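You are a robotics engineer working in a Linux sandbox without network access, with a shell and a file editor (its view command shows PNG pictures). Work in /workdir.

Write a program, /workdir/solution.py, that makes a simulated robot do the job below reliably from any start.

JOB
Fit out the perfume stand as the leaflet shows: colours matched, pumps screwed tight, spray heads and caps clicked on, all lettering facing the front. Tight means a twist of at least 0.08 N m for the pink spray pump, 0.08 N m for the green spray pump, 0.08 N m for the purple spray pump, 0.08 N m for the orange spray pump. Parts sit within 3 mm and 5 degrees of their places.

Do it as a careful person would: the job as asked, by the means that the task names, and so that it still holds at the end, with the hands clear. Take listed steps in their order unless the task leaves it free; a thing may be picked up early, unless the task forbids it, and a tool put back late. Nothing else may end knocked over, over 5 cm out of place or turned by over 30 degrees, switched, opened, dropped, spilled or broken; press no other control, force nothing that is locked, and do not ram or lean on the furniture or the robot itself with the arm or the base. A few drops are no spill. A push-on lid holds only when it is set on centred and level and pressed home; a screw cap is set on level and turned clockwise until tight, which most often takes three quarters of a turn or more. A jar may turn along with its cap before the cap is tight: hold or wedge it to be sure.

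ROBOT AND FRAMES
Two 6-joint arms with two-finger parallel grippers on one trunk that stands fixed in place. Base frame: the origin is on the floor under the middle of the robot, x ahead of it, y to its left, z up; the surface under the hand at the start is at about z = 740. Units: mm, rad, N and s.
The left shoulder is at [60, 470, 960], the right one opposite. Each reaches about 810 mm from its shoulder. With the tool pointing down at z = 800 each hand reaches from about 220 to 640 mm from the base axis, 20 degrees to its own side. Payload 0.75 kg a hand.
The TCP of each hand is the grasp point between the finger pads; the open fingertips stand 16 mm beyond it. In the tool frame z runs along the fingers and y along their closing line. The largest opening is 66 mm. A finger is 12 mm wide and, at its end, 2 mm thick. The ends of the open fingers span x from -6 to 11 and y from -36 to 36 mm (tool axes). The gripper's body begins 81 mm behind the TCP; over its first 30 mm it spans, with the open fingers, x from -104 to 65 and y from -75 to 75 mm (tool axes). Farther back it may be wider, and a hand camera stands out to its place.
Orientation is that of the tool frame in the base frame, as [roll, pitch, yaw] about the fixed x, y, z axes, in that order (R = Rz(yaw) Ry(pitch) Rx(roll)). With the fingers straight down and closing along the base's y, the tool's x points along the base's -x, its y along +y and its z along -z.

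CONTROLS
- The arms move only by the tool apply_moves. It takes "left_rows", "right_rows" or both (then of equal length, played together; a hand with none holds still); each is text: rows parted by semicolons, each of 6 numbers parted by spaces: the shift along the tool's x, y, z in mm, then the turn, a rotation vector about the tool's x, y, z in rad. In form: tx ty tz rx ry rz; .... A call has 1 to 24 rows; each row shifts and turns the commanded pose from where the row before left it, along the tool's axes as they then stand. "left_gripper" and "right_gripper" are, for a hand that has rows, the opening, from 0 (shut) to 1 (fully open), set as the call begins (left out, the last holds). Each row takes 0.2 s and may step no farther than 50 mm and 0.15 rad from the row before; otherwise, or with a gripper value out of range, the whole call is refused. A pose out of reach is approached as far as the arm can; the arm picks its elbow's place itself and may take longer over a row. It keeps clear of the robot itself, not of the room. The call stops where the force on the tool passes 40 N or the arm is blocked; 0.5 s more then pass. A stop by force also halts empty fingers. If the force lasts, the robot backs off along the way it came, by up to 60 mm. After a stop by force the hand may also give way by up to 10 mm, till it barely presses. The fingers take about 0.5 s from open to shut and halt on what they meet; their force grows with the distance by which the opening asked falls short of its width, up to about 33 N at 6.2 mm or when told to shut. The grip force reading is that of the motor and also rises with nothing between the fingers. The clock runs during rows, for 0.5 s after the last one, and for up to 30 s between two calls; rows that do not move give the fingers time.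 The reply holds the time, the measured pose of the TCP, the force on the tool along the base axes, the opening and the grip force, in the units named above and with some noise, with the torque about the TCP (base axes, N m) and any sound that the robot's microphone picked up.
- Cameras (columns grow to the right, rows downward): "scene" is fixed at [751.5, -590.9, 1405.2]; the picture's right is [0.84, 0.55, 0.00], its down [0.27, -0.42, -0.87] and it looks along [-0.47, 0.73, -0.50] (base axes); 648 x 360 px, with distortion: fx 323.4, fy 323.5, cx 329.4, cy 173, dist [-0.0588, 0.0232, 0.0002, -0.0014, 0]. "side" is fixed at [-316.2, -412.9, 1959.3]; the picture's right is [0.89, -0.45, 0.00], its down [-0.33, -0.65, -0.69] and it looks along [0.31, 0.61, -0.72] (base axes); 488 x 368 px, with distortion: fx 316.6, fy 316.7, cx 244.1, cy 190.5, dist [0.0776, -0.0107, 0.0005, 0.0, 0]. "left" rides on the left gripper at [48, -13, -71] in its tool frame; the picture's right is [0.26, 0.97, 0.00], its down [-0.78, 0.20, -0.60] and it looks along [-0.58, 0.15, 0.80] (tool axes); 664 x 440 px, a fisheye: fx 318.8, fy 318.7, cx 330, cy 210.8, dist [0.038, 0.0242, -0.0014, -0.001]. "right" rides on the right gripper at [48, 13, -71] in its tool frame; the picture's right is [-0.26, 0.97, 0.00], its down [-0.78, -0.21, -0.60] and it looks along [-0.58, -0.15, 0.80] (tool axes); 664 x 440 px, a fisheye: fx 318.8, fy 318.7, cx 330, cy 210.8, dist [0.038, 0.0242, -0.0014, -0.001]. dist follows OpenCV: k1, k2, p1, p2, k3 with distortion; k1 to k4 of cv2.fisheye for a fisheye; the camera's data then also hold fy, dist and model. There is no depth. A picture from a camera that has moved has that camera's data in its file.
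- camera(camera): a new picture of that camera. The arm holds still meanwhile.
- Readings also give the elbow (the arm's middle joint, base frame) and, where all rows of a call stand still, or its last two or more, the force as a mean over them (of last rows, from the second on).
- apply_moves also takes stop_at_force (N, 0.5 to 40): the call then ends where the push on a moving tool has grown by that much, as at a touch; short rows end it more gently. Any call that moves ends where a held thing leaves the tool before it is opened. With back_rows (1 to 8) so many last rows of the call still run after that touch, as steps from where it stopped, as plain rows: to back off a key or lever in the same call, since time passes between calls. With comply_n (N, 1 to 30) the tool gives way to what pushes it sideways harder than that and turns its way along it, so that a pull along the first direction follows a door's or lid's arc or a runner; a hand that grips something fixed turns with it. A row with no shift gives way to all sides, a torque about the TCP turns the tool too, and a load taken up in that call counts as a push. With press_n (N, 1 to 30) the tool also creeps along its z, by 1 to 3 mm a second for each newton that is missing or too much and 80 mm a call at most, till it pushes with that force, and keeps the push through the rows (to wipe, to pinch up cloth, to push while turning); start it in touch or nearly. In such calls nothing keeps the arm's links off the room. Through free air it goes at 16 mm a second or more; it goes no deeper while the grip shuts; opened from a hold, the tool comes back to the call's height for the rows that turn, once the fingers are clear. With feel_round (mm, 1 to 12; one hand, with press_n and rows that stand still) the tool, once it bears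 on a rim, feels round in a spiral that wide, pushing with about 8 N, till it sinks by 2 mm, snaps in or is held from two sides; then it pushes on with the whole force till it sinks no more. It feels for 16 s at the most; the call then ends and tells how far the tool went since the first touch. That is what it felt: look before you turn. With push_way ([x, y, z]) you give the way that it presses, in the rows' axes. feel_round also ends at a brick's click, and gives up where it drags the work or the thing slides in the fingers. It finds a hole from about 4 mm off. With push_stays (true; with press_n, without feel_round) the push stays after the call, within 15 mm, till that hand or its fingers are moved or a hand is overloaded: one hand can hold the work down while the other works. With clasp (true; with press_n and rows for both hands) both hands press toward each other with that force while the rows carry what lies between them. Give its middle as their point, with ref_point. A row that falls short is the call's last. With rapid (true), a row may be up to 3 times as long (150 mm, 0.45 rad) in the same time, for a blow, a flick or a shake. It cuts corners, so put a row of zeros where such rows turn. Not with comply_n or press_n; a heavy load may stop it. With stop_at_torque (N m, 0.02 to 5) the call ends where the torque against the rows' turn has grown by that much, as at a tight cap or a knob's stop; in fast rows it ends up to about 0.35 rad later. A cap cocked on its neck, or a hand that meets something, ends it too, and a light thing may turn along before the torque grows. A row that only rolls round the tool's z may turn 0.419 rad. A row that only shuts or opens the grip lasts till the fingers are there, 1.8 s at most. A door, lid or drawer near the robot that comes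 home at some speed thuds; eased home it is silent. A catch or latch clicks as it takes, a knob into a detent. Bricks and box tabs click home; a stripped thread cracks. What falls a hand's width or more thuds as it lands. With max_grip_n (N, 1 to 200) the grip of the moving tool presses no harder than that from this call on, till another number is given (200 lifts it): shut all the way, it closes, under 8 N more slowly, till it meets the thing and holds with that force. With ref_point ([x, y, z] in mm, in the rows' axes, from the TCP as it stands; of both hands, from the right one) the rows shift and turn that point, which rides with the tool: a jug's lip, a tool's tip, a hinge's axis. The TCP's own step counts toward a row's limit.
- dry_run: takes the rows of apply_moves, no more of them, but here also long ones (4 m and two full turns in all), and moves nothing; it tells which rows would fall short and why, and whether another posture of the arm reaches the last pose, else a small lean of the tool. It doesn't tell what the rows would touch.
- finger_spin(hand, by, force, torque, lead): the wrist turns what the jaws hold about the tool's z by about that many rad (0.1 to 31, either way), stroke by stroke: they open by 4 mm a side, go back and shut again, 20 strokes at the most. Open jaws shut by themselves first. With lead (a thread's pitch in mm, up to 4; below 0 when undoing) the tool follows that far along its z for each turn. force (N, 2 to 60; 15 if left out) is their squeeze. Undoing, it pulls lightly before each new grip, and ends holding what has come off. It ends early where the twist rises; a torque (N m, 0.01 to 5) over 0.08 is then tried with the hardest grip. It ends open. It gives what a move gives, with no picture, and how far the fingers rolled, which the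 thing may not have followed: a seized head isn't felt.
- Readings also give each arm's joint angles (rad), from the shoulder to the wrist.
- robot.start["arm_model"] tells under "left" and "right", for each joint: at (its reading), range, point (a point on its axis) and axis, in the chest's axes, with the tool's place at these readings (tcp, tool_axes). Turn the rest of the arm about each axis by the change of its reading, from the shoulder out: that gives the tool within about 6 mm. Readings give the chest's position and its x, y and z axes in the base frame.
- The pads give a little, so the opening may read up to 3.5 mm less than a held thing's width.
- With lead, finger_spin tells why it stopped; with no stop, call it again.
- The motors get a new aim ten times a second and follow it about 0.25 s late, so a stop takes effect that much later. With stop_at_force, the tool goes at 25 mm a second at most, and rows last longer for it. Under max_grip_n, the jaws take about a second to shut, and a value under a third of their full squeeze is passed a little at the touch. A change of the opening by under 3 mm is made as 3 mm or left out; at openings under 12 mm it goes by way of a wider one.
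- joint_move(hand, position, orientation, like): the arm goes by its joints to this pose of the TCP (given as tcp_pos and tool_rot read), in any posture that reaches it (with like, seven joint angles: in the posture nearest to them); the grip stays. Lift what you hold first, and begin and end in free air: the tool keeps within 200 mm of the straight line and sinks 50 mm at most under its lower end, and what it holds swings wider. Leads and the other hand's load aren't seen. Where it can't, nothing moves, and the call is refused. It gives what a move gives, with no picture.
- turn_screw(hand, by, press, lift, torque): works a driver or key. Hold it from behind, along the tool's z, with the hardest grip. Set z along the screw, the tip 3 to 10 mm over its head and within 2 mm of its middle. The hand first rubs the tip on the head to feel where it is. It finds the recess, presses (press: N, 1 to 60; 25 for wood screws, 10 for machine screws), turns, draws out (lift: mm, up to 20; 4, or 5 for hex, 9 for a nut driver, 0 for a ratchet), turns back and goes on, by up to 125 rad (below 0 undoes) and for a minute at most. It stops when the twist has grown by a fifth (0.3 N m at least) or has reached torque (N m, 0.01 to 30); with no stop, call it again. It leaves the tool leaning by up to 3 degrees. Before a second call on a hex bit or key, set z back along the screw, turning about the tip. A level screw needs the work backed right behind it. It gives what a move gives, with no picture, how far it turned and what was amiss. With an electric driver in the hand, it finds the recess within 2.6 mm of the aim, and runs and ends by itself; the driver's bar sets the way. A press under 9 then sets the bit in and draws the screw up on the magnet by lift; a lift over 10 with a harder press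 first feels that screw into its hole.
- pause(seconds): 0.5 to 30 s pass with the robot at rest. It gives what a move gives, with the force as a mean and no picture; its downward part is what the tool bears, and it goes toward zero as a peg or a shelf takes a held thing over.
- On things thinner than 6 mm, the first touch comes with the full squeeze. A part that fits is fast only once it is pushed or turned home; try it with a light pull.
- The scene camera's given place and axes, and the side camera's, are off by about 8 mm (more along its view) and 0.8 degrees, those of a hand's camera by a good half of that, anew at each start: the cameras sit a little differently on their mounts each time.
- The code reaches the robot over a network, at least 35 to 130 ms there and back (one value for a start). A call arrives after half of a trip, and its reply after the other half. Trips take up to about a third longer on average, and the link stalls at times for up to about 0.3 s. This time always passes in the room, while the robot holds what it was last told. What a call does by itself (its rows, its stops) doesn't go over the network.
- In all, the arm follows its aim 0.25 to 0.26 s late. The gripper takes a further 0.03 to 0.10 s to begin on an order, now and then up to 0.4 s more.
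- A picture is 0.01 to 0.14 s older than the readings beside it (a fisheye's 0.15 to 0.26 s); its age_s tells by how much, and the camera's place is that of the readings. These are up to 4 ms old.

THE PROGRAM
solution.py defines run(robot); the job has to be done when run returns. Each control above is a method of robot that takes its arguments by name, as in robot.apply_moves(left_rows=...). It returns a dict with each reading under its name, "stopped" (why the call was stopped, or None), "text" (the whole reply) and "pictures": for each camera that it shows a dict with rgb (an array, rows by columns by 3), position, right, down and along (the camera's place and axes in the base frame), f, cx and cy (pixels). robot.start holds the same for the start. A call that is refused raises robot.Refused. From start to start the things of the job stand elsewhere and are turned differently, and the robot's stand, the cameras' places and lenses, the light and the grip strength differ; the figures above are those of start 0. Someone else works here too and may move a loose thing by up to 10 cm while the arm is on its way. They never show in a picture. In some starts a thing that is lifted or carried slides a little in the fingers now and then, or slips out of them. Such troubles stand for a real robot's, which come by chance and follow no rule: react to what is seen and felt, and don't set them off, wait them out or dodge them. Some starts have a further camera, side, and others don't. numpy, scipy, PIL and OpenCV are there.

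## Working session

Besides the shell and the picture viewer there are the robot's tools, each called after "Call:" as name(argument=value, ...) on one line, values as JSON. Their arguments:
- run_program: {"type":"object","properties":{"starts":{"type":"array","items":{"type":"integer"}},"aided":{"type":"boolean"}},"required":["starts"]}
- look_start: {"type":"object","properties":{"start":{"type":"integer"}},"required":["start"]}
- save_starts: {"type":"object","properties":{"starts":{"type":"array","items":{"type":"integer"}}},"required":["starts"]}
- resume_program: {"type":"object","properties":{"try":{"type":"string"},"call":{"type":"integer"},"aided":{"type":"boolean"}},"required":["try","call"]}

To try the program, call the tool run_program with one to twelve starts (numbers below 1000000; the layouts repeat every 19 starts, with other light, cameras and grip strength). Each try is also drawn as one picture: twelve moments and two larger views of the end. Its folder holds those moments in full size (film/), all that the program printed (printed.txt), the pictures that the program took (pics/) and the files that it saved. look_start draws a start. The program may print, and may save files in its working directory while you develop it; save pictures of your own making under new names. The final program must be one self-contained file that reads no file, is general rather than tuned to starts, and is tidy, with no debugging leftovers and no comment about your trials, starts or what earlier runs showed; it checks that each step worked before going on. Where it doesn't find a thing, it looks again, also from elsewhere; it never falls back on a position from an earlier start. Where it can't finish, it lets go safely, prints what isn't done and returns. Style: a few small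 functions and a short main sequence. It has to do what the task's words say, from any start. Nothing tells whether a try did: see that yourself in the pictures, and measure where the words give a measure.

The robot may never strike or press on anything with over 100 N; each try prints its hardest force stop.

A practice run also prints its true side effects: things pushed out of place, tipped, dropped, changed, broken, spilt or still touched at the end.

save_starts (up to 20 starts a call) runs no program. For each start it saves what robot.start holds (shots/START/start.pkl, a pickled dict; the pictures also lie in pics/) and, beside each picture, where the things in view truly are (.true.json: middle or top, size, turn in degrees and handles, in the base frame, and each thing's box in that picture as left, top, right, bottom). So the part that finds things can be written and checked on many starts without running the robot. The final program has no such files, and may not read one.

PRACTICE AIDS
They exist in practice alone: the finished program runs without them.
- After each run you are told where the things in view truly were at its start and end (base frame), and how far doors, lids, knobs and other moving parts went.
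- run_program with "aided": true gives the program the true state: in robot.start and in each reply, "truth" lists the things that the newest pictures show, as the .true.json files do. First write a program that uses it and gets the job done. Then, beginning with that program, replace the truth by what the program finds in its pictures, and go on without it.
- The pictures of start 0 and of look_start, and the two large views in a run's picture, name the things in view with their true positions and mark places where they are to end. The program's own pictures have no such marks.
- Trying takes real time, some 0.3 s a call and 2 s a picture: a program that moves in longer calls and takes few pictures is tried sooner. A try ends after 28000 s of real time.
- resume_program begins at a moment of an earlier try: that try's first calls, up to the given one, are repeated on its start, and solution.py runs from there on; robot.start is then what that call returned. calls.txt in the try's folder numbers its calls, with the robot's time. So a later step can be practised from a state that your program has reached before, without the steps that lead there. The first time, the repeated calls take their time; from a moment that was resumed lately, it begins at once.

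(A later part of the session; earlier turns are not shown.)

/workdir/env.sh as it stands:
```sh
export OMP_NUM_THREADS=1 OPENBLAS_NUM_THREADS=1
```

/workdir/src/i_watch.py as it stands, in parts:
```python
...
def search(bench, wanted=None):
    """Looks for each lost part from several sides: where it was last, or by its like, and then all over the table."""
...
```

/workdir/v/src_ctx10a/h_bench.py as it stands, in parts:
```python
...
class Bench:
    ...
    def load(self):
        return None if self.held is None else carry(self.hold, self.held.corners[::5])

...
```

View /workdir/v/show.png

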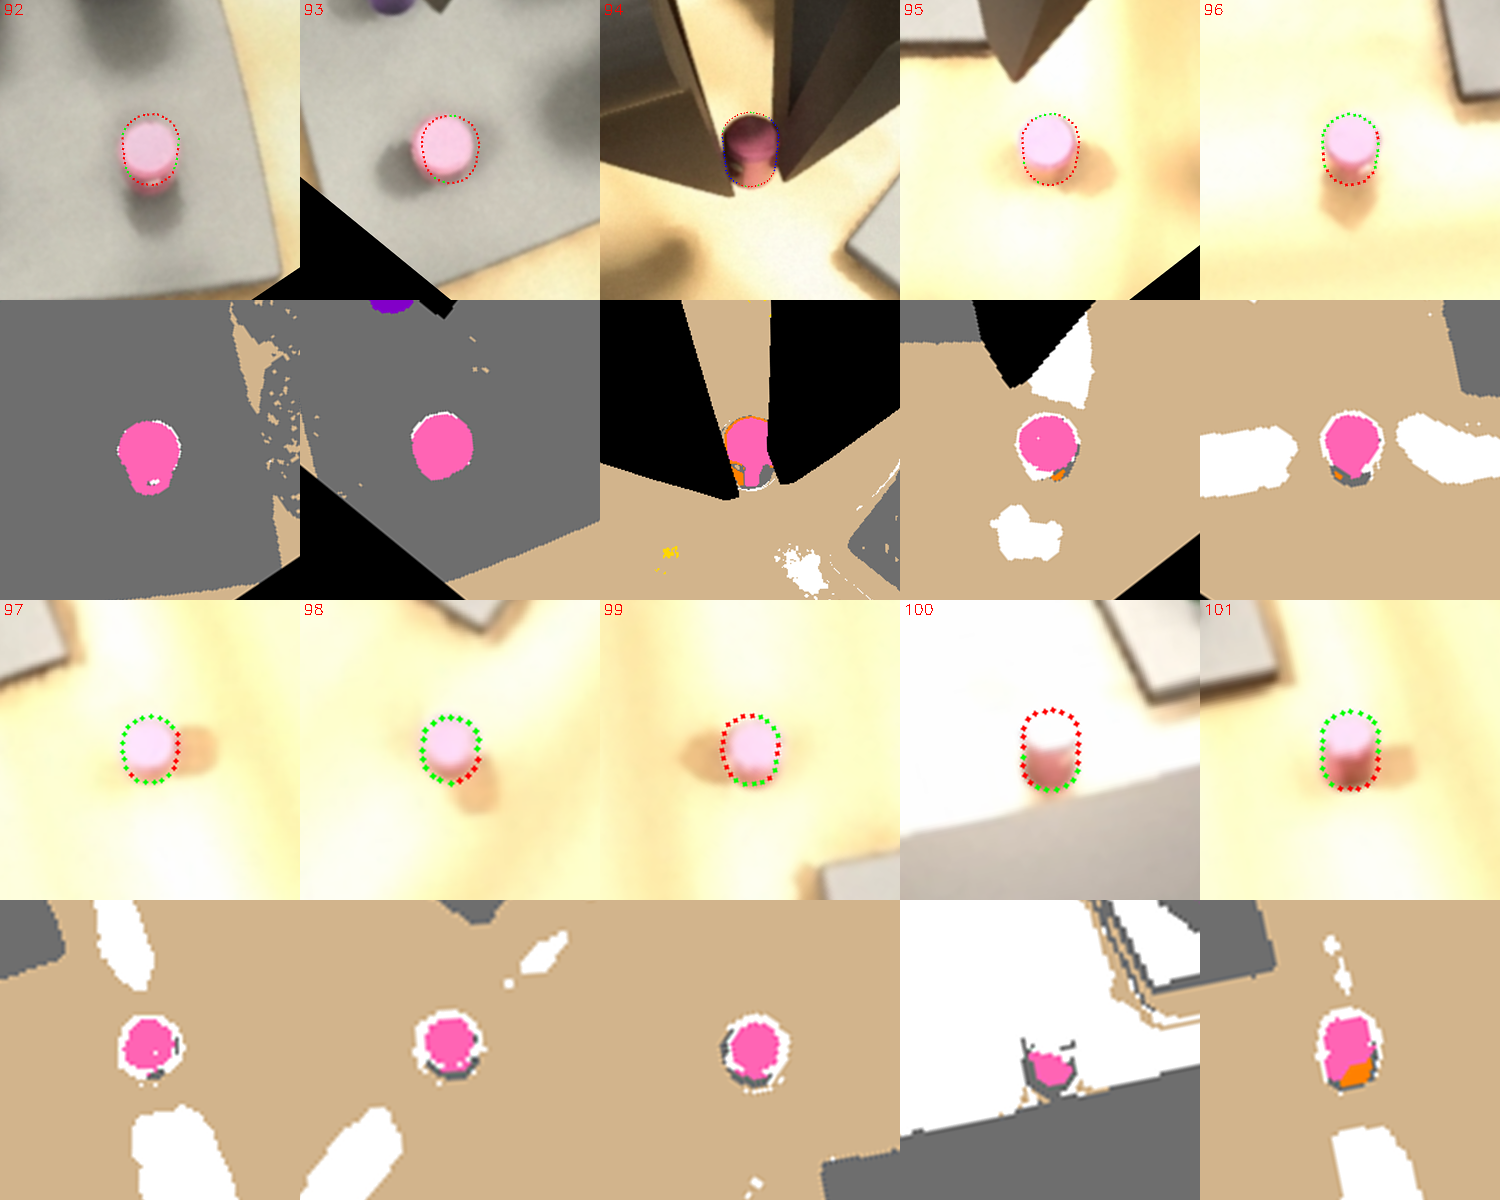

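```bash
cd /workdir && . ./env.sh && cat > stat1.py <<'E'
import sys,glob,re,collections
import numpy as np
rows=[]
for pat in sys.argv[1:]:
  for f in sorted(glob.glob('runs/%s_start*/trace.txt'%pat)):
    cur=None
    for l in open(f):
        w=l.split()
        if len(w)<4: continue
        if w[3] in('TRANSFER','SCREW','END'):
            if cur: cur['t']=int(w[1][1:])-cur['t'];rows.append(cur)
            cur=None
            if w[3]=='TRANSFER':
                m=re.search(r'lean \[\s*(\S+)\s+([^\s\]]+)\s*\] (\w+)',l)
                cur=dict(run=f.split('/')[1],name=w[4]+' '+w[5],kind=w[5],arm=w[6],l0=float(m[1]),l1=float(m[2]),final=m[3]=='True',tries=0,tr=[],t=int(w[1][1:]),left=0)
        elif cur:
            if w[3]=='stand': cur['tries']+=1
            if w[3]=='TROUBLE': cur['tr'].append(' '.join(w[4:12]))
G=collections.defaultdict(list)
for r in rows:
    if r['final']: G[r['kind'],int(round(r['l1']/10-.01)*10)].append(r)
for k in sorted(G): print(k,len(G[k]),'tries',''.join(str(min(r['tries'],9))+('!' if r['tr'] else '') for r in G[k]),'t',int(np.mean([r['t'] for r in G[k]])))
for r in rows:
    if r['tr']: print(r['run'],r['name'],r['arm'],r['l0'],r['l1'],r['final'],r['tries'],r['tr'][:2])
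E
python stat1.py 022; grep -n -A75 'TRANSFER pink head' runs/022_start100/trace.txt | cut -c1-190 | grep -v -E ' (lead|stand) ' | head -64
```

```text
('bottle', 0) 31 tries 1111121111111211111111112111112 t 41
('bottle', 10) 5 tries 11113 t 52
('bottle', 20) 3 tries 311 t 54
('bottle', 30) 3 tries 18!5 t 101
('bottle', 40) 4 tries 2121 t 54
('bottle', 50) 1 tries 2 t 58
('bottle', 60) 2 tries 11 t 45
('cap', 0) 18 tries 1111111120!1!1121111 t 53
('cap', 10) 5 tries 11113! t 58
('cap', 20) 5 tries 31111 t 43
('cap', 30) 7 tries 1511112 t 49
('cap', 40) 4 tries 1112 t 49
('cap', 50) 2 tries 13 t 64
('cap', 60) 2 tries 11 t 45
('head', 0) 22 tries 1111111111110!111111111 t 37
('head', 10) 5 tries 1111!1 t 120
('head', 20) 7 tries 1111111 t 34
('head', 30) 8 tries 11111111 t 44
('head', 40) 3 tries 8!1!1 t 90
('plate', 0) 4 tries 1211 t 62
('plate', 10) 8 tries 11111111 t 52
('pump', 0) 17 tries 11111111111111111 t 40
('pump', 10) 6 tries 413111 t 52
('pump', 20) 6 tries 111111 t 42
('pump', 30) 10 tries 21211110!0!2 t 42
('pump', 40) 5 tries 12211 t 50
('pump', 50) 3 tries 123 t 65
('pump', 60) 2 tries 11 t 41
022_start100 pink head right 40.0 40.0 True 8 ['the pink head does not go into its', 'there is no place to set the pink']
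022_start104 orange bottle left 30.05 30.0 True 8 ['the orange bottle does not go into its']
022_start96 green pump left 29.89 30.0 True 0 ['the fingers did not close well on the']
022_start96 green pump left 29.9 30.0 True 0 ['the fingers did not close well on the']
022_start96 pink head left 0.41 0.06 True 0 ['the pink head is not where it was', 'the pink head is not to be seen']
022_start96 orange head left 15.01 14.98 True 1 ['the pink head is not to be seen', 'the pink head is not to be seen']
022_start97 purple head right 40.0 39.98 True 1 ['the right hand finds no free way']
022_start97 pink cap right 14.96 14.93 True 3 ['the right arm was stopped in row 6', 'the pink cap is not to be seen']
022_start97 purple cap right 10.22 10.0 False 0 ['the fingers did not close well on the']
022_start97 orange cap left 1.04 0.09 True 0 ['the orange cap is not where it was']
022_start97 orange cap left 0.04 0.09 True 1 ['the pink cap is not to be seen', 'the pink cap is not to be seen']
303:c496 t805 v104 TRANSFER pink head right lean [40. 40.] True [380.96 128.38 829.39]
304-c502 t820 v106 locate pink head [-5.08 -2.03  0.67] [-0.01 -0.01 -1.44] 1.97
306-c505 t825 v106 glide [  0.39  -0.89 -11.  ] [1.4  0.75 0.34]
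307-c506 t826 v106 glide [-0.64 -0.55 -8.43] [ 0.2  -0.02  0.06]
308-c507 t828 v106 grip 12.10 25.00
309-c514 t844 v108 hold pink head [ 0.22 -0.34 -0.53] [0.34 4.33 0.  ] [0.85] 55 12.10
311-c514 t844 v108 stack pink pump [-0.   -0.3  -0.04] 0.64 0.87 52
312-c516 t846 v109 hold pink head [-0.12  0.16  0.58] [0.03 0.07 0.01] [0.4  0.37 0.37 0.3  0.37 0.37 0.37 0.37 0.17] 6 12.10
314-c518 t849 v109 glide [-5.13 -3.26 -8.83] [ 0.57 -0.66 -1.07]
315-c519 t850 v109 glide [ -1.53  -1.28 -13.6 ] [-0.95 -0.07 -0.18]
316-c520 t851 v109 glide [ 3.13 -1.93 -7.34] [-0.32  2.05  3.7 ]
317-c521 t852 v109 push 9 7.45 (1.80 7.00 19.10) 0
318-c522 t855 v109 push 14 -4.56 (8.00 21.50 19.10) 0
319-c523 t857 v109 push 19 -4.32 (9.10 23.70 24.40) 0
320-c529 t863 v111 hold pink head [ 0.92  0.27 -1.15] [ 0.05 -0.89  0.01] [ 0.29  0.23  0.27  0.24  0.23  0.2   0.23  0.21 -0.1 ] 58 11.50
322-c529 t863 v111 stack pink pump [ 0.8   0.03 -0.56] 0.65 0.88 42
323-c531 t865 v112 hold pink head [ 0.76 -0.03 -1.31] [-0.   -0.62  0.  ] [ 0.33  0.23 -0.1   0.23  0.23 -0.1  -0.1  -0.1  -0.1 ] 0 11.50
325-c533 t867 v112 glide [ -6.1   -1.31 -13.48] [-0.71  1.22 -2.03]
326-c534 t868 v112 glide [ 2.93 -3.16 -4.08] [-1.   -0.42 -1.14]
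327-c535 t868 v112 glide [1.25 1.87 1.37] [-0.56 -0.7  -1.04]
328-c536 t869 v112 glide [ 0.58  0.84 -2.42] [0.44 0.21 3.37]
329-c537 t871 v112 push 9 2.63 (1.50 5.10 14.10) 0
330-c538 t873 v112 push 14 1.85 (3.90 8.40 16.60) 0
331-c539 t875 v112 push 19 -0.22 (4.40 8.70 21.70) 0
332-c545 t881 v114 hold pink head [ -1.61   1.03 -11.85] [ -0.05 -21.86   0.  ] [ 0.43  0.43  0.33  0.35  0.2   0.32 -0.1   0.18  0.27] 57 11.50
334-c545 t881 v114 stack pink pump [-0.09  0.29  0.03] 0.62 0.98 44
335-c547 t884 v115 hold pink head [0.07 0.1  0.04] [ 0.04 -0.08 -0.03] [0.68] 19 11.50
337-c549 t886 v115 glide [ 1.25  4.23 -5.06] [-0.71 -0.85 -1.98]
338-c550 t888 v115 glide [ 1.24  1.66 -6.08] [1.04 0.43 1.51]
339-c551 t888 v115 glide [-4.64 -2.7  -7.42] [1.39 0.29 1.77]
340-c552 t889 v115 glide [-1.34 -0.54 -5.28] [1.33 0.77 5.21]
341-c558 t895 v117 hold pink head [-1.03  0.09 -0.93] [ 0.02 -1.21 -0.01] [0.83] 41 11.50
343-c558 t895 v117 stack pink pump [ 0.24 -0.16 -1.  ] 0.92 0.93 55
344-c560 t897 v118 hold pink head [-0.42 -0.06 -0.48] [ 0.01 -0.48  0.01] [0.72] 18 11.50
346-c562 t899 v118 glide [  1.05  -1.63 -10.93] [ 1.02 -1.71 -1.04]
347-c563 t900 v118 glide [-1.15  6.39 -1.64] [1.24 0.15 4.06]
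348-c564 t901 v118 glide [-2.23 -3.54 -9.59] [1.26 1.01 3.79]
349-c565 t902 v118 glide [-1.14 -1.31 -7.23] [1.5  1.35 5.95]
350-c571 t908 v120 hold pink head [ 1.26 -0.63  0.18] [-0.05  1.06  0.14] [0.82] 45 11.50
352-c571 t908 v120 stack pink pump [-0.29 -0.58  0.49] 0.87 0.88 60
353-c573 t910 v121 hold pink head [0.12 0.26 0.6 ] [ 0.15 -0.07 -0.05] [0.89] 18 11.50
355-c575 t912 v121 glide [ 1.49  4.18 -4.73] [-0.68 -0.62 -1.35]
356-c576 t913 v121 glide [ 2.68  1.19 -6.26] [ 1.08 -0.13  3.17]
357-c577 t914 v121 glide [-4.33 -1.73 -8.19] [1.5  1.02 2.77]
358-c578 t915 v121 glide [-1.62 -1.25 -6.44] [1.15 2.1  5.35]
359-c584 t921 v123 hold pink head [ 0.3  -0.24  0.21] [0.14 0.05 0.07] [0.84] 44 11.50
361-c584 t921 v123 stack pink pump [ 0.19  0.24 -0.58] 0.93 0.92 60
362-c586 t923 v124 hold pink head [-0.23  0.18  0.08] [ 0.13 -0.49 -0.03] [0.81] 16 11.50
364-c588 t925 v124 glide [ -2.43  -0.39 -10.49] [0.45 0.15 0.88]
365-c589 t926 v124 glide [ 1.3   3.96 -3.48] [0.67 0.58 2.32]
366-c590 t927 v124 glide [-2.09 -3.95 -8.23] [1.   1.08 2.77]
367-c591 t928 v124 glide [-0.88 -1.37 -6.24] [1.04 1.06 6.15]
368-c597 t934 v126 hold pink head [ 0.3  -0.35  0.11] [0.15 0.01 0.08] [0.88] 49 11.50
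370-c597 t934 v126 stack pink pump [-0.41 -0.33  0.63] 0.94 0.93 61
371-c599 t936 v127 hold pink head [-0.16  0.23  0.16] [ 0.14 -0.46 -0.04] [0.78] 18 11.50
373-c601 t938 v127 glide [-0.86  5.   -5.78] [ 1.13  0.14 -1.03]
374-c602 t939 v127 glide [-0.82  0.73 -7.01] [0.89 0.32 1.92]
375-c603 t940 v127 glide [-2.21 -3.63 -7.79] [0.52 1.   1.87]
376-c604 t941 v127 glide [-0.59 -1.12 -5.38] [0.47 1.08 5.25]
377-c610 t947 v129 hold pink head [ 0.18 -0.31  0.05] [ 0.15 -0.11  0.07] [0.89] 45 11.50
```

```bash
cd /workdir && . ./env.sh && grep -B1 'TRANSFER pink head' runs/022_start100/trace.txt | cut -c1-150;  grep -n -B1 -A95 'TRANSFER orange bottle' runs/022_start104/trace.txt | cut -c1-170 | grep -v -E ' (lead) ' | awk 'NR<50 || /TR|push/' | head -75
```

```text
c496 t805 v104 plan 5.40
c496 t805 v104 TRANSFER pink head right lean [40. 40.] True [380.96 128.38 829.39]
103-c194 t349 v58 plan 5.50
104:c194 t349 v58 TRANSFER orange bottle left lean [30.05 30.  ] True [471.93 -25.48 749.43]
105-c198 t355 v60 locate orange bottle [ 0.18 -0.98 -0.86] [ 0.07 -0.02 -0.08] 1.60
107-c201 t359 v60 glide [ -5.34   2.43 -12.02] [ 0.98 -0.55  0.07]
108-c202 t361 v60 glide [-2.1   0.97 -8.11] [ 0.03 -0.22  0.26]
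109-c203 t363 v60 grip 31.30 24.00
110-c208 t372 v62 hold orange bottle [-0.48  0.27  0.25] [0.72 1.14 0.05] [0.64] 369 31.30
111-c208 t372 v62 stand [ 0.02 -1.21  0.2 ] [-0.02  0.02 -0.02] 0.89 88
112-c210 t374 v63 hold orange bottle [-0.43 -0.02 -0.1 ] [0.34 1.59 0.26] [0.78] 189 31.30
114-c212 t376 v63 glide [-5.44 -1.79 -8.51] [ 1.27 -0.4   0.65]
115-c213 t377 v63 glide [-2.1   1.44 -9.33] [-0.73  0.86 -2.48]
116-c214 t378 v63 glide [4.05 0.06 1.81] [-0.14 -0.23 -1.98]
117-c215 t379 v63 glide [ 0.75 -0.36 -4.27] [ 0.58 -0.28  3.52]
118-c221 t386 v65 hold orange bottle [ 0.31 -0.03 -0.26] [-0.   -0.8   0.11] [0.72] 400 31.30
119-c221 t386 v65 stand [ 0.04  0.1  -0.1 ] [-0.01 -0.   -0.08] 0.99 80
120-c223 t388 v66 hold orange bottle [-0.47  0.02  0.41] [0.28 0.84 0.33] [0.71] 183 31.30
122-c225 t390 v66 glide [ 3.98 -0.73 -0.64] [-0.2  -1.33  4.18]
123-c226 t392 v66 glide [ -2.01   3.77 -16.41] [ 2.39 -0.58  0.74]
124-c227 t392 v66 glide [-2.66 -1.73 10.44] [1.41 0.36 0.35]
125-c228 t393 v66 glide [ -2.49  -0.08 -15.54] [ 0.29 -0.05  2.7 ]
126-c229 t395 v66 glide [  4.33  -0.04 -13.14] [ 0.51 -2.34 15.23]
127-c235 t402 v68 hold orange bottle [ 0.79  0.13 -1.46] [1.45 3.82 0.19] [0.71] 408 31.50
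128-c235 t402 v68 stand [ 0.3  -0.11  0.31] [-0.01  0.   -0.33] 0.94 66
129-c237 t404 v69 hold orange bottle [ 0.27 -0.13 -0.04] [0.31 0.22 0.01] [0.79] 183 31.50
131-c239 t406 v69 glide [ -2.62   4.05 -13.34] [ 1.03 -0.68 -0.68]
132-c240 t407 v69 glide [-3.87 -0.12 -7.45] [ 0.02  0.26 -0.8 ]
133-c241 t408 v69 glide [ 3.04 -0.08 -3.38] [0.42 0.46 3.92]
134-c247 t414 v71 hold orange bottle [-0.36  0.18  0.01] [-0.31  0.3   0.04] [0.74] 407 31.50
135-c247 t414 v71 stand [-0.62  0.64  0.32] [-0.01  0.    0.45] 0.89 74
136-c249 t416 v72 hold orange bottle [ 0.31  0.   -0.04] [-0.2  -0.11  0.16] [0.76] 184 31.50
138-c251 t419 v72 glide [ -2.9    4.22 -14.09] [-0.63  0.05 -1.19]
139-c252 t420 v72 glide [-0.26  0.93 -7.55] [0.28 0.13 1.53]
140-c253 t420 v72 glide [-2.44 -1.74 -2.04] [-0.2  -0.46 -0.06]
141-c254 t421 v72 glide [ 3.99 -0.09 -2.5 ] [-0.21  0.35  2.76]
142-c255 t423 v72 glide [ -2.26   2.47 -20.09] [ 0.46 -4.86 15.42]
143-c261 t429 v74 hold orange bottle [-0.54  0.14 -0.81] [0.62 6.15 0.04] [0.76] 405 31.70
144-c261 t429 v74 stand [ 0.65  0.03 -0.2 ] [-0.   -0.   -0.32] 0.93 74
145-c263 t431 v75 hold orange bottle [ 0.07 -0.09 -0.12] [ 0.27 -0.39 -0.32] [0.63] 183 31.70
147-c265 t433 v75 glide [ -5.25   2.35 -13.92] [ 1.48 -0.71  0.45]
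148-c266 t435 v75 glide [-2.23  1.65 -8.53] [-0.07 -0.69 -0.24]
149-c267 t436 v75 glide [ 3.6  -0.17 -2.6 ] [0.4  0.39 3.07]
150-c273 t441 v77 hold orange bottle [-0.08  0.09  0.11] [-0.38 -0.11  0.5 ] [0.66] 383 31.50
151-c273 t441 v77 stand [-0.29 -0.47 -0.16] [-0.02  0.01  0.26] 0.97 70
152-c275 t443 v78 hold orange bottle [ 0.43 -0.19 -0.12] [ 0.08 -0.66 -0.3 ] [0.63] 181 31.50
154-c277 t445 v78 glide [ 3.14  0.65 -7.47] [ 0.43 -0.79  0.56]
155-c278 t446 v78 glide [ -3.29   3.79 -13.  ] [-1.65  0.19 -1.08]
156-c279 t447 v78 glide [ 3.39 -1.5   3.56] [0.5  0.5  0.19]
157-c280 t448 v78 glide [-1.1  -3.02 -6.23] [ 0.87 -1.52  5.28]
158-c286 t454 v80 hold orange bottle [-0.26  0.04 -0.01] [-0.38  1.78  0.21] [0.66] 374 31.50
174-c308 t477 v84 TROUBLE the orange bottle does not go into its seat 
179-c317 t491 v85 push 2 1.37 (-0.80 2.00 5.80) 0
181:c320 t496 v85 TRANSFER orange bottle right lean [12.78 15.  ] True [471.86 -26.26 749.91]
196-c344 t532 v90 push 3 -0.21 (8.10 11.10 11.90) 0
199-c348 t536 v91 TRANSFER pink pump right lean [10.21 10.5 ] False [280.79  -7.29 752.46]
210-c366 t568 v94 push 2 -3.54 (1.90 5.10 3.90) 0
212-c369 t572 v94 TRANSFER pink pump right lean [0.08 0.5 ] False [300.79 -47.29 752.46]
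224-c388 t596 v98 push 2 -0.92 (-0.50 0.00 6.10) 0
226-c391 t600 v98 TRANSFER pink pump left lean [25.08 25.5 ] False [597.29 339.21 752.46]
237-c411 t636 v102 push 2 0.50 (-5.30 3.50 6.40) 0
239-c414 t640 v102 TRANSFER pink pump left lean [40.43 60.  ] True [494.61 143.76 812.71]
257-c440 t676 v107 push 2 -0.51 (-7.90 2.20 5.90) 0
```

```bash
cd /workdir && . ./env.sh && cat > stat2.py <<'E'
import sys,glob,pickle,collections
import numpy as np
rows=[]
for pat in sys.argv[1:]:
  for f in sorted(glob.glob('runs/%s_start*/dev.pkl'%pat)):
    D=pickle.load(open(f,'rb'));M={c:r for c,k,r in D['moves']};cur=None
    for x in D['log']:
        if x[0]=='DBG': continue
        a=x[3]
        if a[0] in('TRANSFER','SCREW','END'):
            if cur and cur['q']: rows.append(cur)
            cur=dict(kind=a[1].split()[1],side=a[2],lean=a[4][1],q=[],tries=0,bad=0) if a[0]=='TRANSFER' and a[5] else None
        elif cur:
            if a[0]=='stand': cur['tries']+=1
            if a[0]=='glide' and cur['tries'] and not cur['bad']: cur['q'].append(M[x[0]][cur['side']+'_joint angles'])
            if a[0]=='TROUBLE': cur['bad']=1
G=collections.defaultdict(list)
for r in rows: G[round(np.median(np.array(r['q'])[:,2])*5)/5].append(r)
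for k in sorted(G): print(k,len(G[k]),round(np.mean([r['tries'] for r in G[k]]),2),' '.join('%s%d/%d'%(r['kind'][:2],r['lean'],r['tries']) for r in G[k] if r['tries']>1 or k<0.9))
E
timeout 300 python stat2.py 022
```

```text
0.0 193 1.3 bo0/1 bo0/1 bo0/1 bo0/1 pu29/2 pu20/1 pu4/1 pu0/1 he39/8 bo0/1 bo9/1 bo0/2 bo40/2 pu10/4 pu0/1 pu0/1 pu0/1 he4/1 he0/1 he0/1 he0/1 ca4/1 ca0/1 ca49/1 ca60/1 pl5/1 bo29/1 bo0/1 bo0/1 bo19/3 pu50/1 pu40/1 pu29/1 pu20/1 he0/1 he19/1 he29/1 he19/1 ca0/1 ca40/1 ca29/1 ca19/3 pl5/1 bo10/1 bo4/1 bo20/1 bo29/8 bo15/1 pu59/1 pu40/2 pu30/2 pu15/1 he0/1 he30/1 he30/1 he14/1 ca0/1 ca39/1 ca30/5 ca15/1 pl1/1 bo0/1 bo0/1 bo0/1 bo0/1 pu30/1 pu15/3 pu59/1 pu0/1 he29/1 he14/1 he0/1 he0/1 ca29/1 ca14/1 ca0/1 ca0/1 pl5/1 pl6/1 pl6/1 bo20/1 bo4/2 bo0/1 bo0/1 pu20/1 pu29/1 pu50/2 he19/1 he20/1 he29/1 ca19/1 ca29/1 ca30/1 pl0/2 bo40/1 bo0/1 bo50/2 bo5/1 pu0/1 pu0/1 pu0/1 pu0/1 he0/1 he0/1 he0/1 he0/1 ca0/1 ca0/1 ca0/2 ca49/3 pl3/1 bo10/1 bo0/1 bo0/1 bo0/1 pu10/1 pu20/1 pu29/1 pu40/2 he10/1 he19/1 he29/1 he29/1 ca10/1 ca20/1 ca30/1 ca39/1 pl5/1 bo0/1 bo0/1 bo0/1 bo0/2 pu29/1 pu20/1 pu20/1 pu40/1 he4/1 he20/1 he14/1 ca19/1 ca40/2 ca14/1 pl10/1 bo40/2 bo59/1 bo5/1 bo0/1 pu15/1 pu30/2 pu40/1 pu50/3 he14/1 he30/1 he39/1 he0/1 ca14/3 ca29/2 ca59/1 ca0/1 bo0/1 bo0/1 bo5/1 bo59/1 pu15/1 pu4/1 pu0/1 pu0/1 he20/1 he0/1 he0/1 he0/1 ca20/1 ca4/1 ca0/1 ca0/2 pl6/1 bo0/2 bo10/3 bo30/5 bo40/1 pu0/1 pu0/1 pu0/1 pu0/1 he0/1 he0/1 he0/1 he0/1 ca0/1 ca0/1 ca0/1 ca0/1 pl4/1
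```

```bash
cd /workdir && . ./env.sh && sed -i 's/\[:,2\])\*5)\/5/[:,3])*5)\/5/; s/ or k<0.9/ or k<0.7/' stat2.py && timeout 300 python stat2.py 022
```

```text
0.6 1 3.0 pu50/3
0.8 33 1.12 pu29/2 pu40/2 pu50/2 pu40/2
1.0 59 1.47 pu10/4 bo19/3 bo29/8 pu30/2 ca30/5 pu15/3 pl0/2 ca40/2 bo40/2 pu30/2 ca14/3 ca29/2 bo10/3
1.2 27 1.63 he39/8 ca19/3 bo4/2 bo50/2 bo0/2 bo0/2 bo30/5
1.4 31 1.03 bo0/2
1.6 27 1.07 ca0/2 ca0/2
1.8 7 1.0 
2.0 8 1.38 bo40/2 ca49/3
```

```bash
cd /workdir && . ./env.sh && grep -n -B14 -A6 'left the tool\|leaves the tool\|has left' runs/022_start97/trace.txt | cut -c1-230 | tail -32; echo; grep -n -B3 -A3 'TEXT.*stopped' runs/022_start99/trace.txt | cut -c1-200 | head -70
```

```text
439-c693 t1158 v138 glide [  0.13   0.4  -11.2 ] [ 0.19  0.44 -0.  ]
440-c694 t1159 v138 glide [  1.52  -1.66 -10.51] [1.86 2.14 6.36]
441-c700 t1165 v140 hold pink cap [-0.26 -0.03 -0.08] [ 0.95  6.98 -0.1 ] [0.85] 214 26.10
442-c700 t1165 v140 stand [0.1  0.04 0.02] [ 0.05  0.01 -0.04] 0.95 149
443-c700 t1165 v140 stack pink head [-1.12 -0.88  0.34] 0.75 0.68 38
444-c702 t1167 v141 hold pink cap [-0.67  0.    0.3 ] [ 0.06  1.8  -0.03] [0.86] 107 26.10
445-c703 t1168 v141 lead [ 0.65  1.56 16.27]
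446-c704 t1169 v141 glide [  1.07  -3.13 -15.76] [ 1.54 -1.1   0.52]
447-c705 t1170 v141 glide [ -4.25   0.85 -15.5 ] [0.15 2.72 3.57]
448-c706 t1172 v141 glide [ 1.45 -3.79 -2.12] [-1.14 -0.44 -1.62]
449-c707 t1173 v141 glide [ -0.2   -1.42 -16.42] [1.24 1.05 2.08]
450-c708 t1174 v141 glide [ -1.48  -1.95 -17.05] [-0.91 -0.84 -3.06]
451-c709 t1175 v141 glide [ 0.05 -0.19 -7.45] [-0.07  0.17 -0.35]
452-c710 t1177 v141 push 9 -1.37 (5.40 6.20 12.50) 3
453:c711 t1180 v141 TEXT stopped in row 6 (right hand): the held thing left the tool; the commanded pose is now the measured one heard: snap stopped in row 6 (right hand): the held thing left the tool; the commanded pose is now th
454:c711 t1180 v141 TROUBLE the right arm was stopped in row 6 (right hand): the held thing left the tool; the commanded pose is now the measured one 
455-c724 t1203 v146 identify pink cap None [ 0.5  -4.96]
456-c750 t1246 v158 identify pink cap None [ 0.5  -4.96]
457-c750 t1246 v158 TROUBLE the pink cap is not to be seen 
458-c753 t1252 v158 plan 3.80
459-c753 t1252 v158 TRANSFER green cap right lean [29.99 29.97] True [482.13  22.65 811.75]
460-c757 t1259 v160 locate green cap [-0.87 -0.84  0.36] [-0.01  0.04 -1.41] 2.09

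182-c315 t453 v82 glide [  3.92  -4.88 -10.71] [ 0.84 -1.48 -1.95]
183-c316 t454 v82 glide [-3.39  1.68 -6.05] [0.91 0.26 0.76]
184-c317 t456 v82 grip 18.10 32.80
185:c318 t462 v82 TEXT stopped in row 21 (right hand): the held thing left the tool; the commanded pose is now the measured one stopped in row 21 (right hand): the held thing left the tool; the comman
186-c318 t462 v82 TROUBLE the right arm was stopped in row 21 (right hand): the held thing left the tool; the commanded pose is now the measured one 
187-c321 t465 v82 SCREW pink pump right 0
188-c325 t471 v84 stand [0.24 0.03 0.03] [-0.01  0.    0.07] 0.98 64
--
192-c329 t479 v84 glide [0.04 3.8  0.99] [ 0.1  -0.32  2.36]
193-c330 t480 v84 glide [ 0.2   0.83 -2.88] [0.61 0.81 0.75]
194-c331 t482 v84 grip 18.40 33.00
195:c332 t484 v84 TEXT stopped in row 6 (right hand): the held thing left the tool; the commanded pose is now the measured one stopped in row 6 (right hand): the held thing left the tool; the commande
196-c332 t484 v84 TROUBLE the right arm was stopped in row 6 (right hand): the held thing left the tool; the commanded pose is now the measured one 
197-c335 t488 v84 plan 0.00
198-c335 t488 v84 TRANSFER green pump right lean [0.01 0.  ] True [333.54 -47.49 813.25]
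--
337-c544 t834 v115 glide [ 1.79 -3.43 -9.67] [-0.05  2.11  1.81]
338-c545 t836 v115 glide [-0.5  -3.03 -9.58] [-1.03 -0.61 -1.58]
339-c546 t838 v115 grip 18.40 32.80
340:c547 t842 v115 TEXT stopped in row 15 (right hand): the held thing left the tool; the commanded pose is now the measured one stopped in row 15 (right hand): the held thing left the tool; the comma
341-c547 t842 v115 TROUBLE the right arm was stopped in row 15 (right hand): the held thing left the tool; the commanded pose is now the measured one 
342-c550 t846 v115 SCREW pink pump right 0
343-c554 t849 v117 stand [0.29 0.74 0.57] [-0.01  0.   -0.18] 0.98 65
--
346-c557 t857 v117 glide [ -0.53  -4.67 -11.73] [ 0.28  0.76 -0.15]
347-c558 t858 v117 glide [-0.94 -1.99 -9.03] [ 1.   -0.7  -0.25]
348-c559 t860 v117 grip 18.40 32.40
349:c560 t862 v117 TEXT stopped in row 7 (right hand): the held thing left the tool; the commanded pose is now the measured one stopped in row 7 (right hand): the held thing left the tool; the command
350-c560 t862 v117 TROUBLE the right arm was stopped in row 7 (right hand): the held thing left the tool; the commanded pose is now the measured one 
351-c563 t867 v117 SCREW pink pump right 0
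352-c567 t872 v119 stand [-0.23  0.12 -0.32] [-0.01  0.   -0.  ] 0.98 62
--
355-c570 t879 v119 glide [ 1.96 -2.3  -8.35] [0.65 0.2  0.67]
356-c571 t880 v119 glide [-3.24 -0.05 -8.64] [-0.82  0.   -0.23]
357-c572 t882 v119 grip 18.40 32.90
358:c573 t887 v119 TEXT stopped in row 20 (right hand): the held thing left the tool; the commanded pose is now the measured one stopped in row 20 (right hand): the held thing left the tool; the comma
359-c573 t887 v119 TROUBLE the right arm was stopped in row 20 (right hand): the held thing left the tool; the commanded pose is now the measured one 
360-c576 t891 v119 SCREW pink pump right 0
361-c580 t896 v121 stand [ 0.15  0.09 -0.04] [ 0.    0.01 -0.04] 1.00 63
--
364-c583 t903 v121 glide [ 0.52 -0.93 -8.51] [1.75 0.43 1.46]
365-c584 t905 v121 glide [ -4.42  -0.41 -10.23] [-0.04  0.17 -0.54]
366-c585 t906 v121 grip 18.40 32.80
367:c586 t909 v121 TEXT stopped in row 8 (right hand): the held thing left the tool; the commanded pose is now the measured one stopped in row 8 (right hand): the held thing left the tool; the command
368-c586 t909 v121 TROUBLE the right arm was stopped in row 8 (right hand): the held thing left the tool; the commanded pose is now the measured one 
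369-c589 t914 v121 SCREW pink pump right 0
370-c593 t918 v123 stand [ 0.25 -0.01 -0.3 ] [-0.   0.   0.2] 1.00 64
--
376-c600 t930 v123 glide [ -4.53  -2.01 -11.06] [0.92 1.64 1.25]
377-c601 t932 v123 glide [-0.08 -3.18 -8.6 ] [-0.56 -0.66 -1.73]
378-c602 t934 v123 grip 18.40 33.30
379:c603 t938 v123 TEXT stopped in row 17 (right hand): the held thing left the tool; the commanded pose is now the measured one stopped in row 17 (right hand): the held thing left the tool; the comma
380-c603 t938 v123 TROUBLE the right arm was stopped in row 17 (right hand): the held thing left the tool; the commanded pose is now the measured one 
381-c606 t942 v123 SCREW pink pump right 0
382-c610 t946 v125 stand [-0.19  0.04  0.11] [-0.01  0.   -0.05] 1.00 63
```

```bash
cd /workdir && . ./env.sh && grep -n -E 'SCREW|stroke|TROUBLE|stack .* pump' runs/022_start99/trace.txt | cut -c1-130 | head -60; python - <<'E'
import pickle,numpy as np
np.set_printoptions(precision=2,suppress=True,linewidth=200)
D=pickle.load(open('/workdir/runs/022_start99/dev.pkl','rb'))
M={c:(k,r) for c,k,r in D['moves']}
for c in (317,318,331,332,546,547,559,560,572,573,585,586,602,603):
    r=M[c][1];print(c,r['right_tcp_pos'],r['right_opening'],r['right_gripper_force'],r['right_contact_force'],r['right_wrist_torque'],r['right_joint angles'][-1])
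for i in (80,82,84,113,115,117,119,121,123,125):
    print(i,[(v['centre'],v['yaw'],v.get('tilt'),v.get('foot_top_z')) for k,v in D['views'][i]['truth'].items() if 'pink' in k and ('pump' in k or 'bottle' in k)],D['views'][i]['poses']['pink pump'][0][:3,3])
E
```

```text
173:c299 t424 v80 SCREW pink pump right 0
175:c303 t427 v82 stack pink pump [ 0.41 -0.75 -0.44] 0.77 0.77 52
180:c309 t443 v82 stroke 303.67 0.01 18.10 [-1.32 -0.52 -2.87] 
186:c318 t462 v82 TROUBLE the right arm was stopped in row 21 (right hand): the held thing left the tool; the commanded pose is no
187:c321 t465 v82 SCREW pink pump right 0
189:c325 t471 v84 stack pink pump [-0.55  0.92  0.42] 0.67 0.46 48
196:c332 t484 v84 TROUBLE the right arm was stopped in row 6 (right hand): the held thing left the tool; the commanded pose is now
218:c365 t530 v89 SCREW green pump right 0
220:c369 t533 v91 stack green pump [-0.18  0.06  0.51] 0.81 0.90 52
225:c375 t549 v91 stroke 303.67 0.05 18.10 [-0.21 -0.4  -0.76] 
230:c384 t567 v91 stroke 571.51 0.13 18.60 [ 0.26 -0.4  -2.36] 
231:c386 t571 v91 SCREW green pump right 0
233:c390 t576 v93 stack green pump [ 0.   -0.04 -0.09] 0.79 0.91 44
239:c397 t590 v93 stroke 593.57 0.12 18.60 [-0.81  0.43 -1.45] 
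240:c399 t593 v93 SCREW green pump right 0
242:c403 t600 v95 stack green pump [ 0.05 -0.07  0.  ] 0.82 0.88 42
247:c409 t612 v95 stroke 631.07 0.23 18.40 [-1.42  0.85 -2.  ] 
268:c439 t652 v100 SCREW purple pump right 0
270:c443 t656 v102 stack purple pump [-1.16  0.14 -0.05] 0.89 0.94 51
275:c449 t671 v102 stroke 303.67 0.02 18.40 [-1.09  0.34  0.51] 
281:c459 t690 v102 stroke 571.51 0.11 18.60 [-0.16  2.04 -0.38] 
282:c461 t693 v102 SCREW purple pump right 0
284:c465 t699 v104 stack purple pump [ 0.62  0.31 -0.2 ] 0.82 0.96 45
290:c472 t712 v104 stroke 593.57 0.17 18.60 [-1.79  0.48 -1.38] 
311:c503 t757 v109 SCREW orange pump right 0
313:c507 t760 v111 stack orange pump [-0.48 -0.33  0.16] 0.70 0.65 51
319:c514 t777 v111 stroke 303.67 0.09 18.40 [-0.1   1.15 -1.12] 
324:c523 t795 v111 stroke 571.51 0.11 18.40 [-1.82  1.98 -1.41] 
325:c525 t798 v111 SCREW orange pump right 0
327:c529 t805 v113 stack orange pump [ 0.03 -0.35 -0.61] 0.69 0.56 45
332:c535 t816 v113 stroke 593.57 0.29 18.60 [-1.03  0.63 -1.76] 
333:c537 t820 v113 SCREW pink pump right 0
335:c541 t827 v115 stack pink pump [ 0.32 -0.65  0.2 ] 0.61 0.45 49
341:c547 t842 v115 TROUBLE the right arm was stopped in row 15 (right hand): the held thing left the tool; the commanded pose is n
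342:c550 t846 v115 SCREW pink pump right 0
344:c554 t849 v117 stack pink pump [-0.61 -0.    0.19] 0.73 0.47 49
350:c560 t862 v117 TROUBLE the right arm was stopped in row 7 (right hand): the held thing left the tool; the commanded pose is no
351:c563 t867 v117 SCREW pink pump right 0
353:c567 t872 v119 stack pink pump [ 0.52  0.04 -0.1 ] 0.64 0.38 47
359:c573 t887 v119 TROUBLE the right arm was stopped in row 20 (right hand): the held thing left the tool; the commanded pose is n
360:c576 t891 v119 SCREW pink pump right 0
362:c580 t896 v121 stack pink pump [-0.34 -0.13  0.63] 0.68 0.50 48
368:c586 t909 v121 TROUBLE the right arm was stopped in row 8 (right hand): the held thing left the tool; the commanded pose is no
369:c589 t914 v121 SCREW pink pump right 0
371:c593 t918 v123 stack pink pump [-0.19 -0.03 -0.76] 0.55 0.39 49
380:c603 t938 v123 TROUBLE the right arm was stopped in row 17 (right hand): the held thing left the tool; the commanded pose is n
381:c606 t942 v123 SCREW pink pump right 0
383:c610 t946 v125 stack pink pump [ 0.08 -0.1   0.04] 0.58 0.39 49
389:c617 t962 v125 stroke 571.51 0.23 18.10 [-3.06  3.79 -0.53] 
399:c634 t994 v129 stack pink pump [-0.2   0.    0.22] 0.82 0.84 37
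416:c658 t1027 v134 stack green pump [-0.14  0.07  0.17] 0.82 0.92 37
433:c682 t1062 v139 stack purple pump [-0.1   0.14  0.55] 0.84 1.00 36
451:c707 t1094 v144 stack orange pump [0.09 0.13 0.25] 0.78 0.81 36
317 [331.3, 10.0, 834.9] 18.1 32.8 [-4.4, -7.0, 3.9] [0.28, -0.17, -0.03] -2.705
318 [324.1, 15.5, 834.3] 0.0 24.9 [0.3, -0.2, 0.1] [0.07, 0.06, 0.02] 1.96
331 [331.2, 12.0, 835.4] 18.4 33.0 [-7.2, -14.5, 0.8] [0.21, 0.0, -0.01] -2.707
332 [338.0, 8.6, 835.5] 0.0 25.6 [-0.7, -2.7, -1.2] [0.1, 0.03, -0.01] -1.894
546 [328.5, 9.6, 832.8] 18.4 32.8 [-4.6, -7.0, 2.0] [0.25, -0.13, 0.0] -2.709
547 [323.2, 6.8, 834.4] 0.0 25.7 [-6.2, -11.3, -0.4] [0.3, -0.08, -0.07] 0.536
559 [329.8, 10.4, 834.6] 18.4 32.4 [3.9, 7.6, 7.1] [-0.36, 0.03, 0.03] -2.705
560 [336.9, 6.5, 833.9] 0.0 25.1 [-5.9, -10.4, -1.3] [0.32, -0.07, -0.06] -1.227
572 [328.5, 11.2, 833.8] 18.4 32.9 [3.4, 2.6, 7.2] [-0.08, 0.13, 0.0] -2.71
573 [320.2, 15.2, 833.5] 0.0 25.7 [-1.1, -0.9, 0.0] [0.26, -0.09, -0.03] 1.461
585 [329.2, 11.6, 834.8] 18.4 32.8 [1.1, 0.1, 5.8] [0.01, 0.03, 0.02] -2.705
586 [336.4, 7.7, 834.2] 0.0 25.7 [-6.1, -12.5, -1.0] [0.29, -0.07, -0.07] -1.169
602 [328.3, 10.7, 831.7] 18.4 33.3 [5.3, 10.2, 8.1] [-0.36, 0.02, 0.04] -2.707
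603 [321.0, 12.5, 834.6] 0.0 26.4 [0.4, -1.2, 1.0] [0.3, -0.04, -0.04] 1.04
80 [([331.0, 11.0, 785.0], -90.0, 0, [750.0, 820.0]), ([331.0, 11.0, 802.0], -63.0, 0, [765.0, 840.0])] [333.12   9.63 815.02]
82 [([330.0, 12.0, 785.0], -90.0, 0, [750.0, 820.0]), ([330.0, 12.0, 798.0], 117.0, 0, [760.0, 835.0])] [333.7    8.86 811.73]
84 [([329.0, 12.0, 785.0], -89.0, 0, [750.0, 820.0]), ([329.0, 12.0, 798.0], 117.0, 0, [760.0, 835.0])] [333.31   9.83 812.19]
113 [([329.0, 12.0, 785.0], -89.0, 0, [750.0, 820.0]), ([329.0, 12.0, 798.0], 117.0, 0, [760.0, 835.0])] [331.3   10.08 811.87]
115 [([329.0, 12.0, 785.0], -90.0, 0, [750.0, 820.0]), ([329.0, 12.0, 798.0], 116.0, 0, [760.0, 835.0])] [332.17   9.49 811.76]
117 [([329.0, 12.0, 785.0], -90.0, 0, [750.0, 820.0]), ([329.0, 12.0, 798.0], 117.0, 0, [760.0, 835.0])] [332.16  10.2  812.52]
119 [([329.0, 13.0, 785.0], -89.0, 0, [750.0, 820.0]), ([329.0, 13.0, 798.0], 117.0, 0, [760.0, 835.0])] [332.46  10.36 812.1 ]
121 [([329.0, 12.0, 785.0], -90.0, 0, [750.0, 820.0]), ([329.0, 12.0, 798.0], 117.0, 0, [760.0, 835.0])] [332.34  10.33 812.69]
123 [([329.0, 12.0, 785.0], -89.0, 0, [750.0, 820.0]), ([329.0, 12.0, 798.0], 117.0, 0, [760.0, 835.0])] [332.14  10.34 811.62]
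125 [([329.0, 12.0, 785.0], -89.0, 0, [750.0, 820.0]), ([329.0, 12.0, 798.0], 117.0, 0, [760.0, 835.0])] [332.12  10.27 809.68]
```

```bash
cd /workdir && grep -H -E 'TEXT' runs/02[012]_start*/trace.txt | grep -v 'None heard: snap$' | sed 's/runs.//; s/.trace.txt//' | cut -c1-170 | grep -v 022_start99 | head -30; echo; grep -h stroke runs/02[02]_start*/trace.txt | awk '{k=($5<310)?"free":($5<575)?"571":"later"; a[k]=a[k]" "$6} END{for(k in a) print k, a[k]}'; echo; grep -H ' hold ' runs/02[02]_start*/trace.txt | python3 -c "
import sys,re
for l in sys.stdin:
    m=re.findall(r'\[([^\]]*)\]',l)
    a,b,c=[list(map(float,x.split())) for x in m[:3]]
    if max(c)>0.4 and (max(map(abs,a))>3.5 or max(map(abs,b))>9): print(l[5:].replace('/trace.txt','')[:130].strip())
"
```

```text
021_start82:c140 t249 v44 TEXT stopped in row 7 (right hand): the held thing left the tool; the commanded pose is now the measured one stopped in row 7 (right hand): the 
022_start97:c711 t1180 v141 TEXT stopped in row 6 (right hand): the held thing left the tool; the commanded pose is now the measured one heard: snap stopped in row 6 (rig

later  0.19 0.29 0.00 -0.06 0.07 0.00 -0.04 0.28 0.00 0.26 0.21 0.17 0.22 0.15 0.16 0.07 0.20 0.18 0.02 0.26 0.06 0.27 0.19 0.22 0.08 0.23 0.17 0.16 0.03 0.18 0.12 0.17 0.12 0.23 0.17 0.29
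571  0.23 0.18 0.13 0.21 0.21 0.23 0.28 0.06 0.20 0.24 0.19 0.05 0.20 0.12 0.25 0.16 0.31 0.23 0.06 0.17 0.10 0.09 0.28 0.25 0.22 0.23 0.27 0.10 0.20 0.16 0.19 0.11 0.11 0.10 0.22 0.11 0.10 0.10 0.20 0.11 0.20 0.12 0.28 0.23 0.28 0.09 0.22 0.23 0.33 0.37 0.17 0.14 0.17 0.19 0.21 0.15 0.18 0.21 0.13 0.11 0.11 0.23
free  0.02 0.10 0.00 0.04 0.06 0.05 0.02 0.04 0.03 0.05 0.03 0.10 0.07 0.07 0.02 -0.01 0.08 0.02 0.07 -0.01 0.04 0.01 0.00 0.03 0.04 0.06 -0.02 0.00 0.04 0.07 0.04 0.04 -0.02 0.04 0.08 0.03 -0.01 0.00 0.05 0.09 0.08 0.01 0.06 -0.02 0.08 0.08 0.00 0.04 0.04 0.08 0.05 0.04 0.05 0.00 0.00 0.04 0.04 0.02 0.01 0.05 0.02 0.09

020_start57:c103 t202 v38 hold green bottle [-0.39  0.25  4.51] [0.23 1.52 0.45] [0.82] 398 31.30
020_start66:c294 t468 v79 hold pink pump [-1.31  0.72  4.05] [ 0.04 -0.43  0.23] [0.73] 188 18.50
020_start67:c986 t1586 v265 hold green cap [ 0.19 -0.11  7.37] [-0.4  -0.41  0.  ] [1.] 198 25.20
022_start100:c545 t881 v114 hold pink head [ -1.61   1.03 -11.85] [ -0.05 -21.86   0.  ] [ 0.43  0.43  0.33  0.35  0.2   0.32 -0.1
022_start105:c195 t334 v56 hold purple bottle [4.44 0.33 1.39] [-0.02 -0.21 -0.04] [0.18 0.28 0.22 0.54 0.27 0.24 0.56 0.18 0.29]
022_start105:c442 t718 v98 hold purple pump [-0.7  -0.76  4.33] [-0.1   0.6  -0.34] [0.58 0.39 0.41 0.49 0.48 0.45 0.49 0.23 0.46]
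022_start105:c483 t778 v105 hold purple pump [ 0.19 -0.16 -2.98] [ -0.44 -11.48   1.61] [0.44 0.51 0.34 0.2  0.04 0.2  0.04 0.01 0
022_start113:c480 t813 v103 hold pink head [0.57 0.12 4.58] [ 0.04 -0.62 -0.  ] [0.93] 58 11.70
022_start113:c685 t1088 v144 hold orange cap [-1.89  0.01 -1.54] [-0.02 10.    0.02] [0.5  0.14 0.78 0.41 0.33 0.76 0.37 0.31 0.81
022_start96:c834 t1379 v235 hold green cap [-0.03  0.04  5.67] [-0.41 -0.72 -0.01] [0.7] 176 25.20
022_start97:c574 t983 v116 hold purple head [ 2.36 -0.57  1.44] [ 0.19 15.84  0.03] [0.5  0.18 0.62 0.35 0.2  0.68 0.34 0.24 0.69]
022_start97:c823 t1354 v172 hold purple cap [-0.07  0.15 -3.62] [-0.    1.57 -0.18] [0.5  0.26 0.47 0.23 0.11 0.22 0.23 0.14 0.08]
022_start98:c104 t202 v39 hold green bottle [-0.27  0.13  3.63] [0.1  0.89 0.22] [0.82] 440 31.20
022_start98:c131 t238 v45 hold purple bottle [-1.05  0.24  5.53] [0.25 1.65 0.37] [0.8] 446 31.20
```

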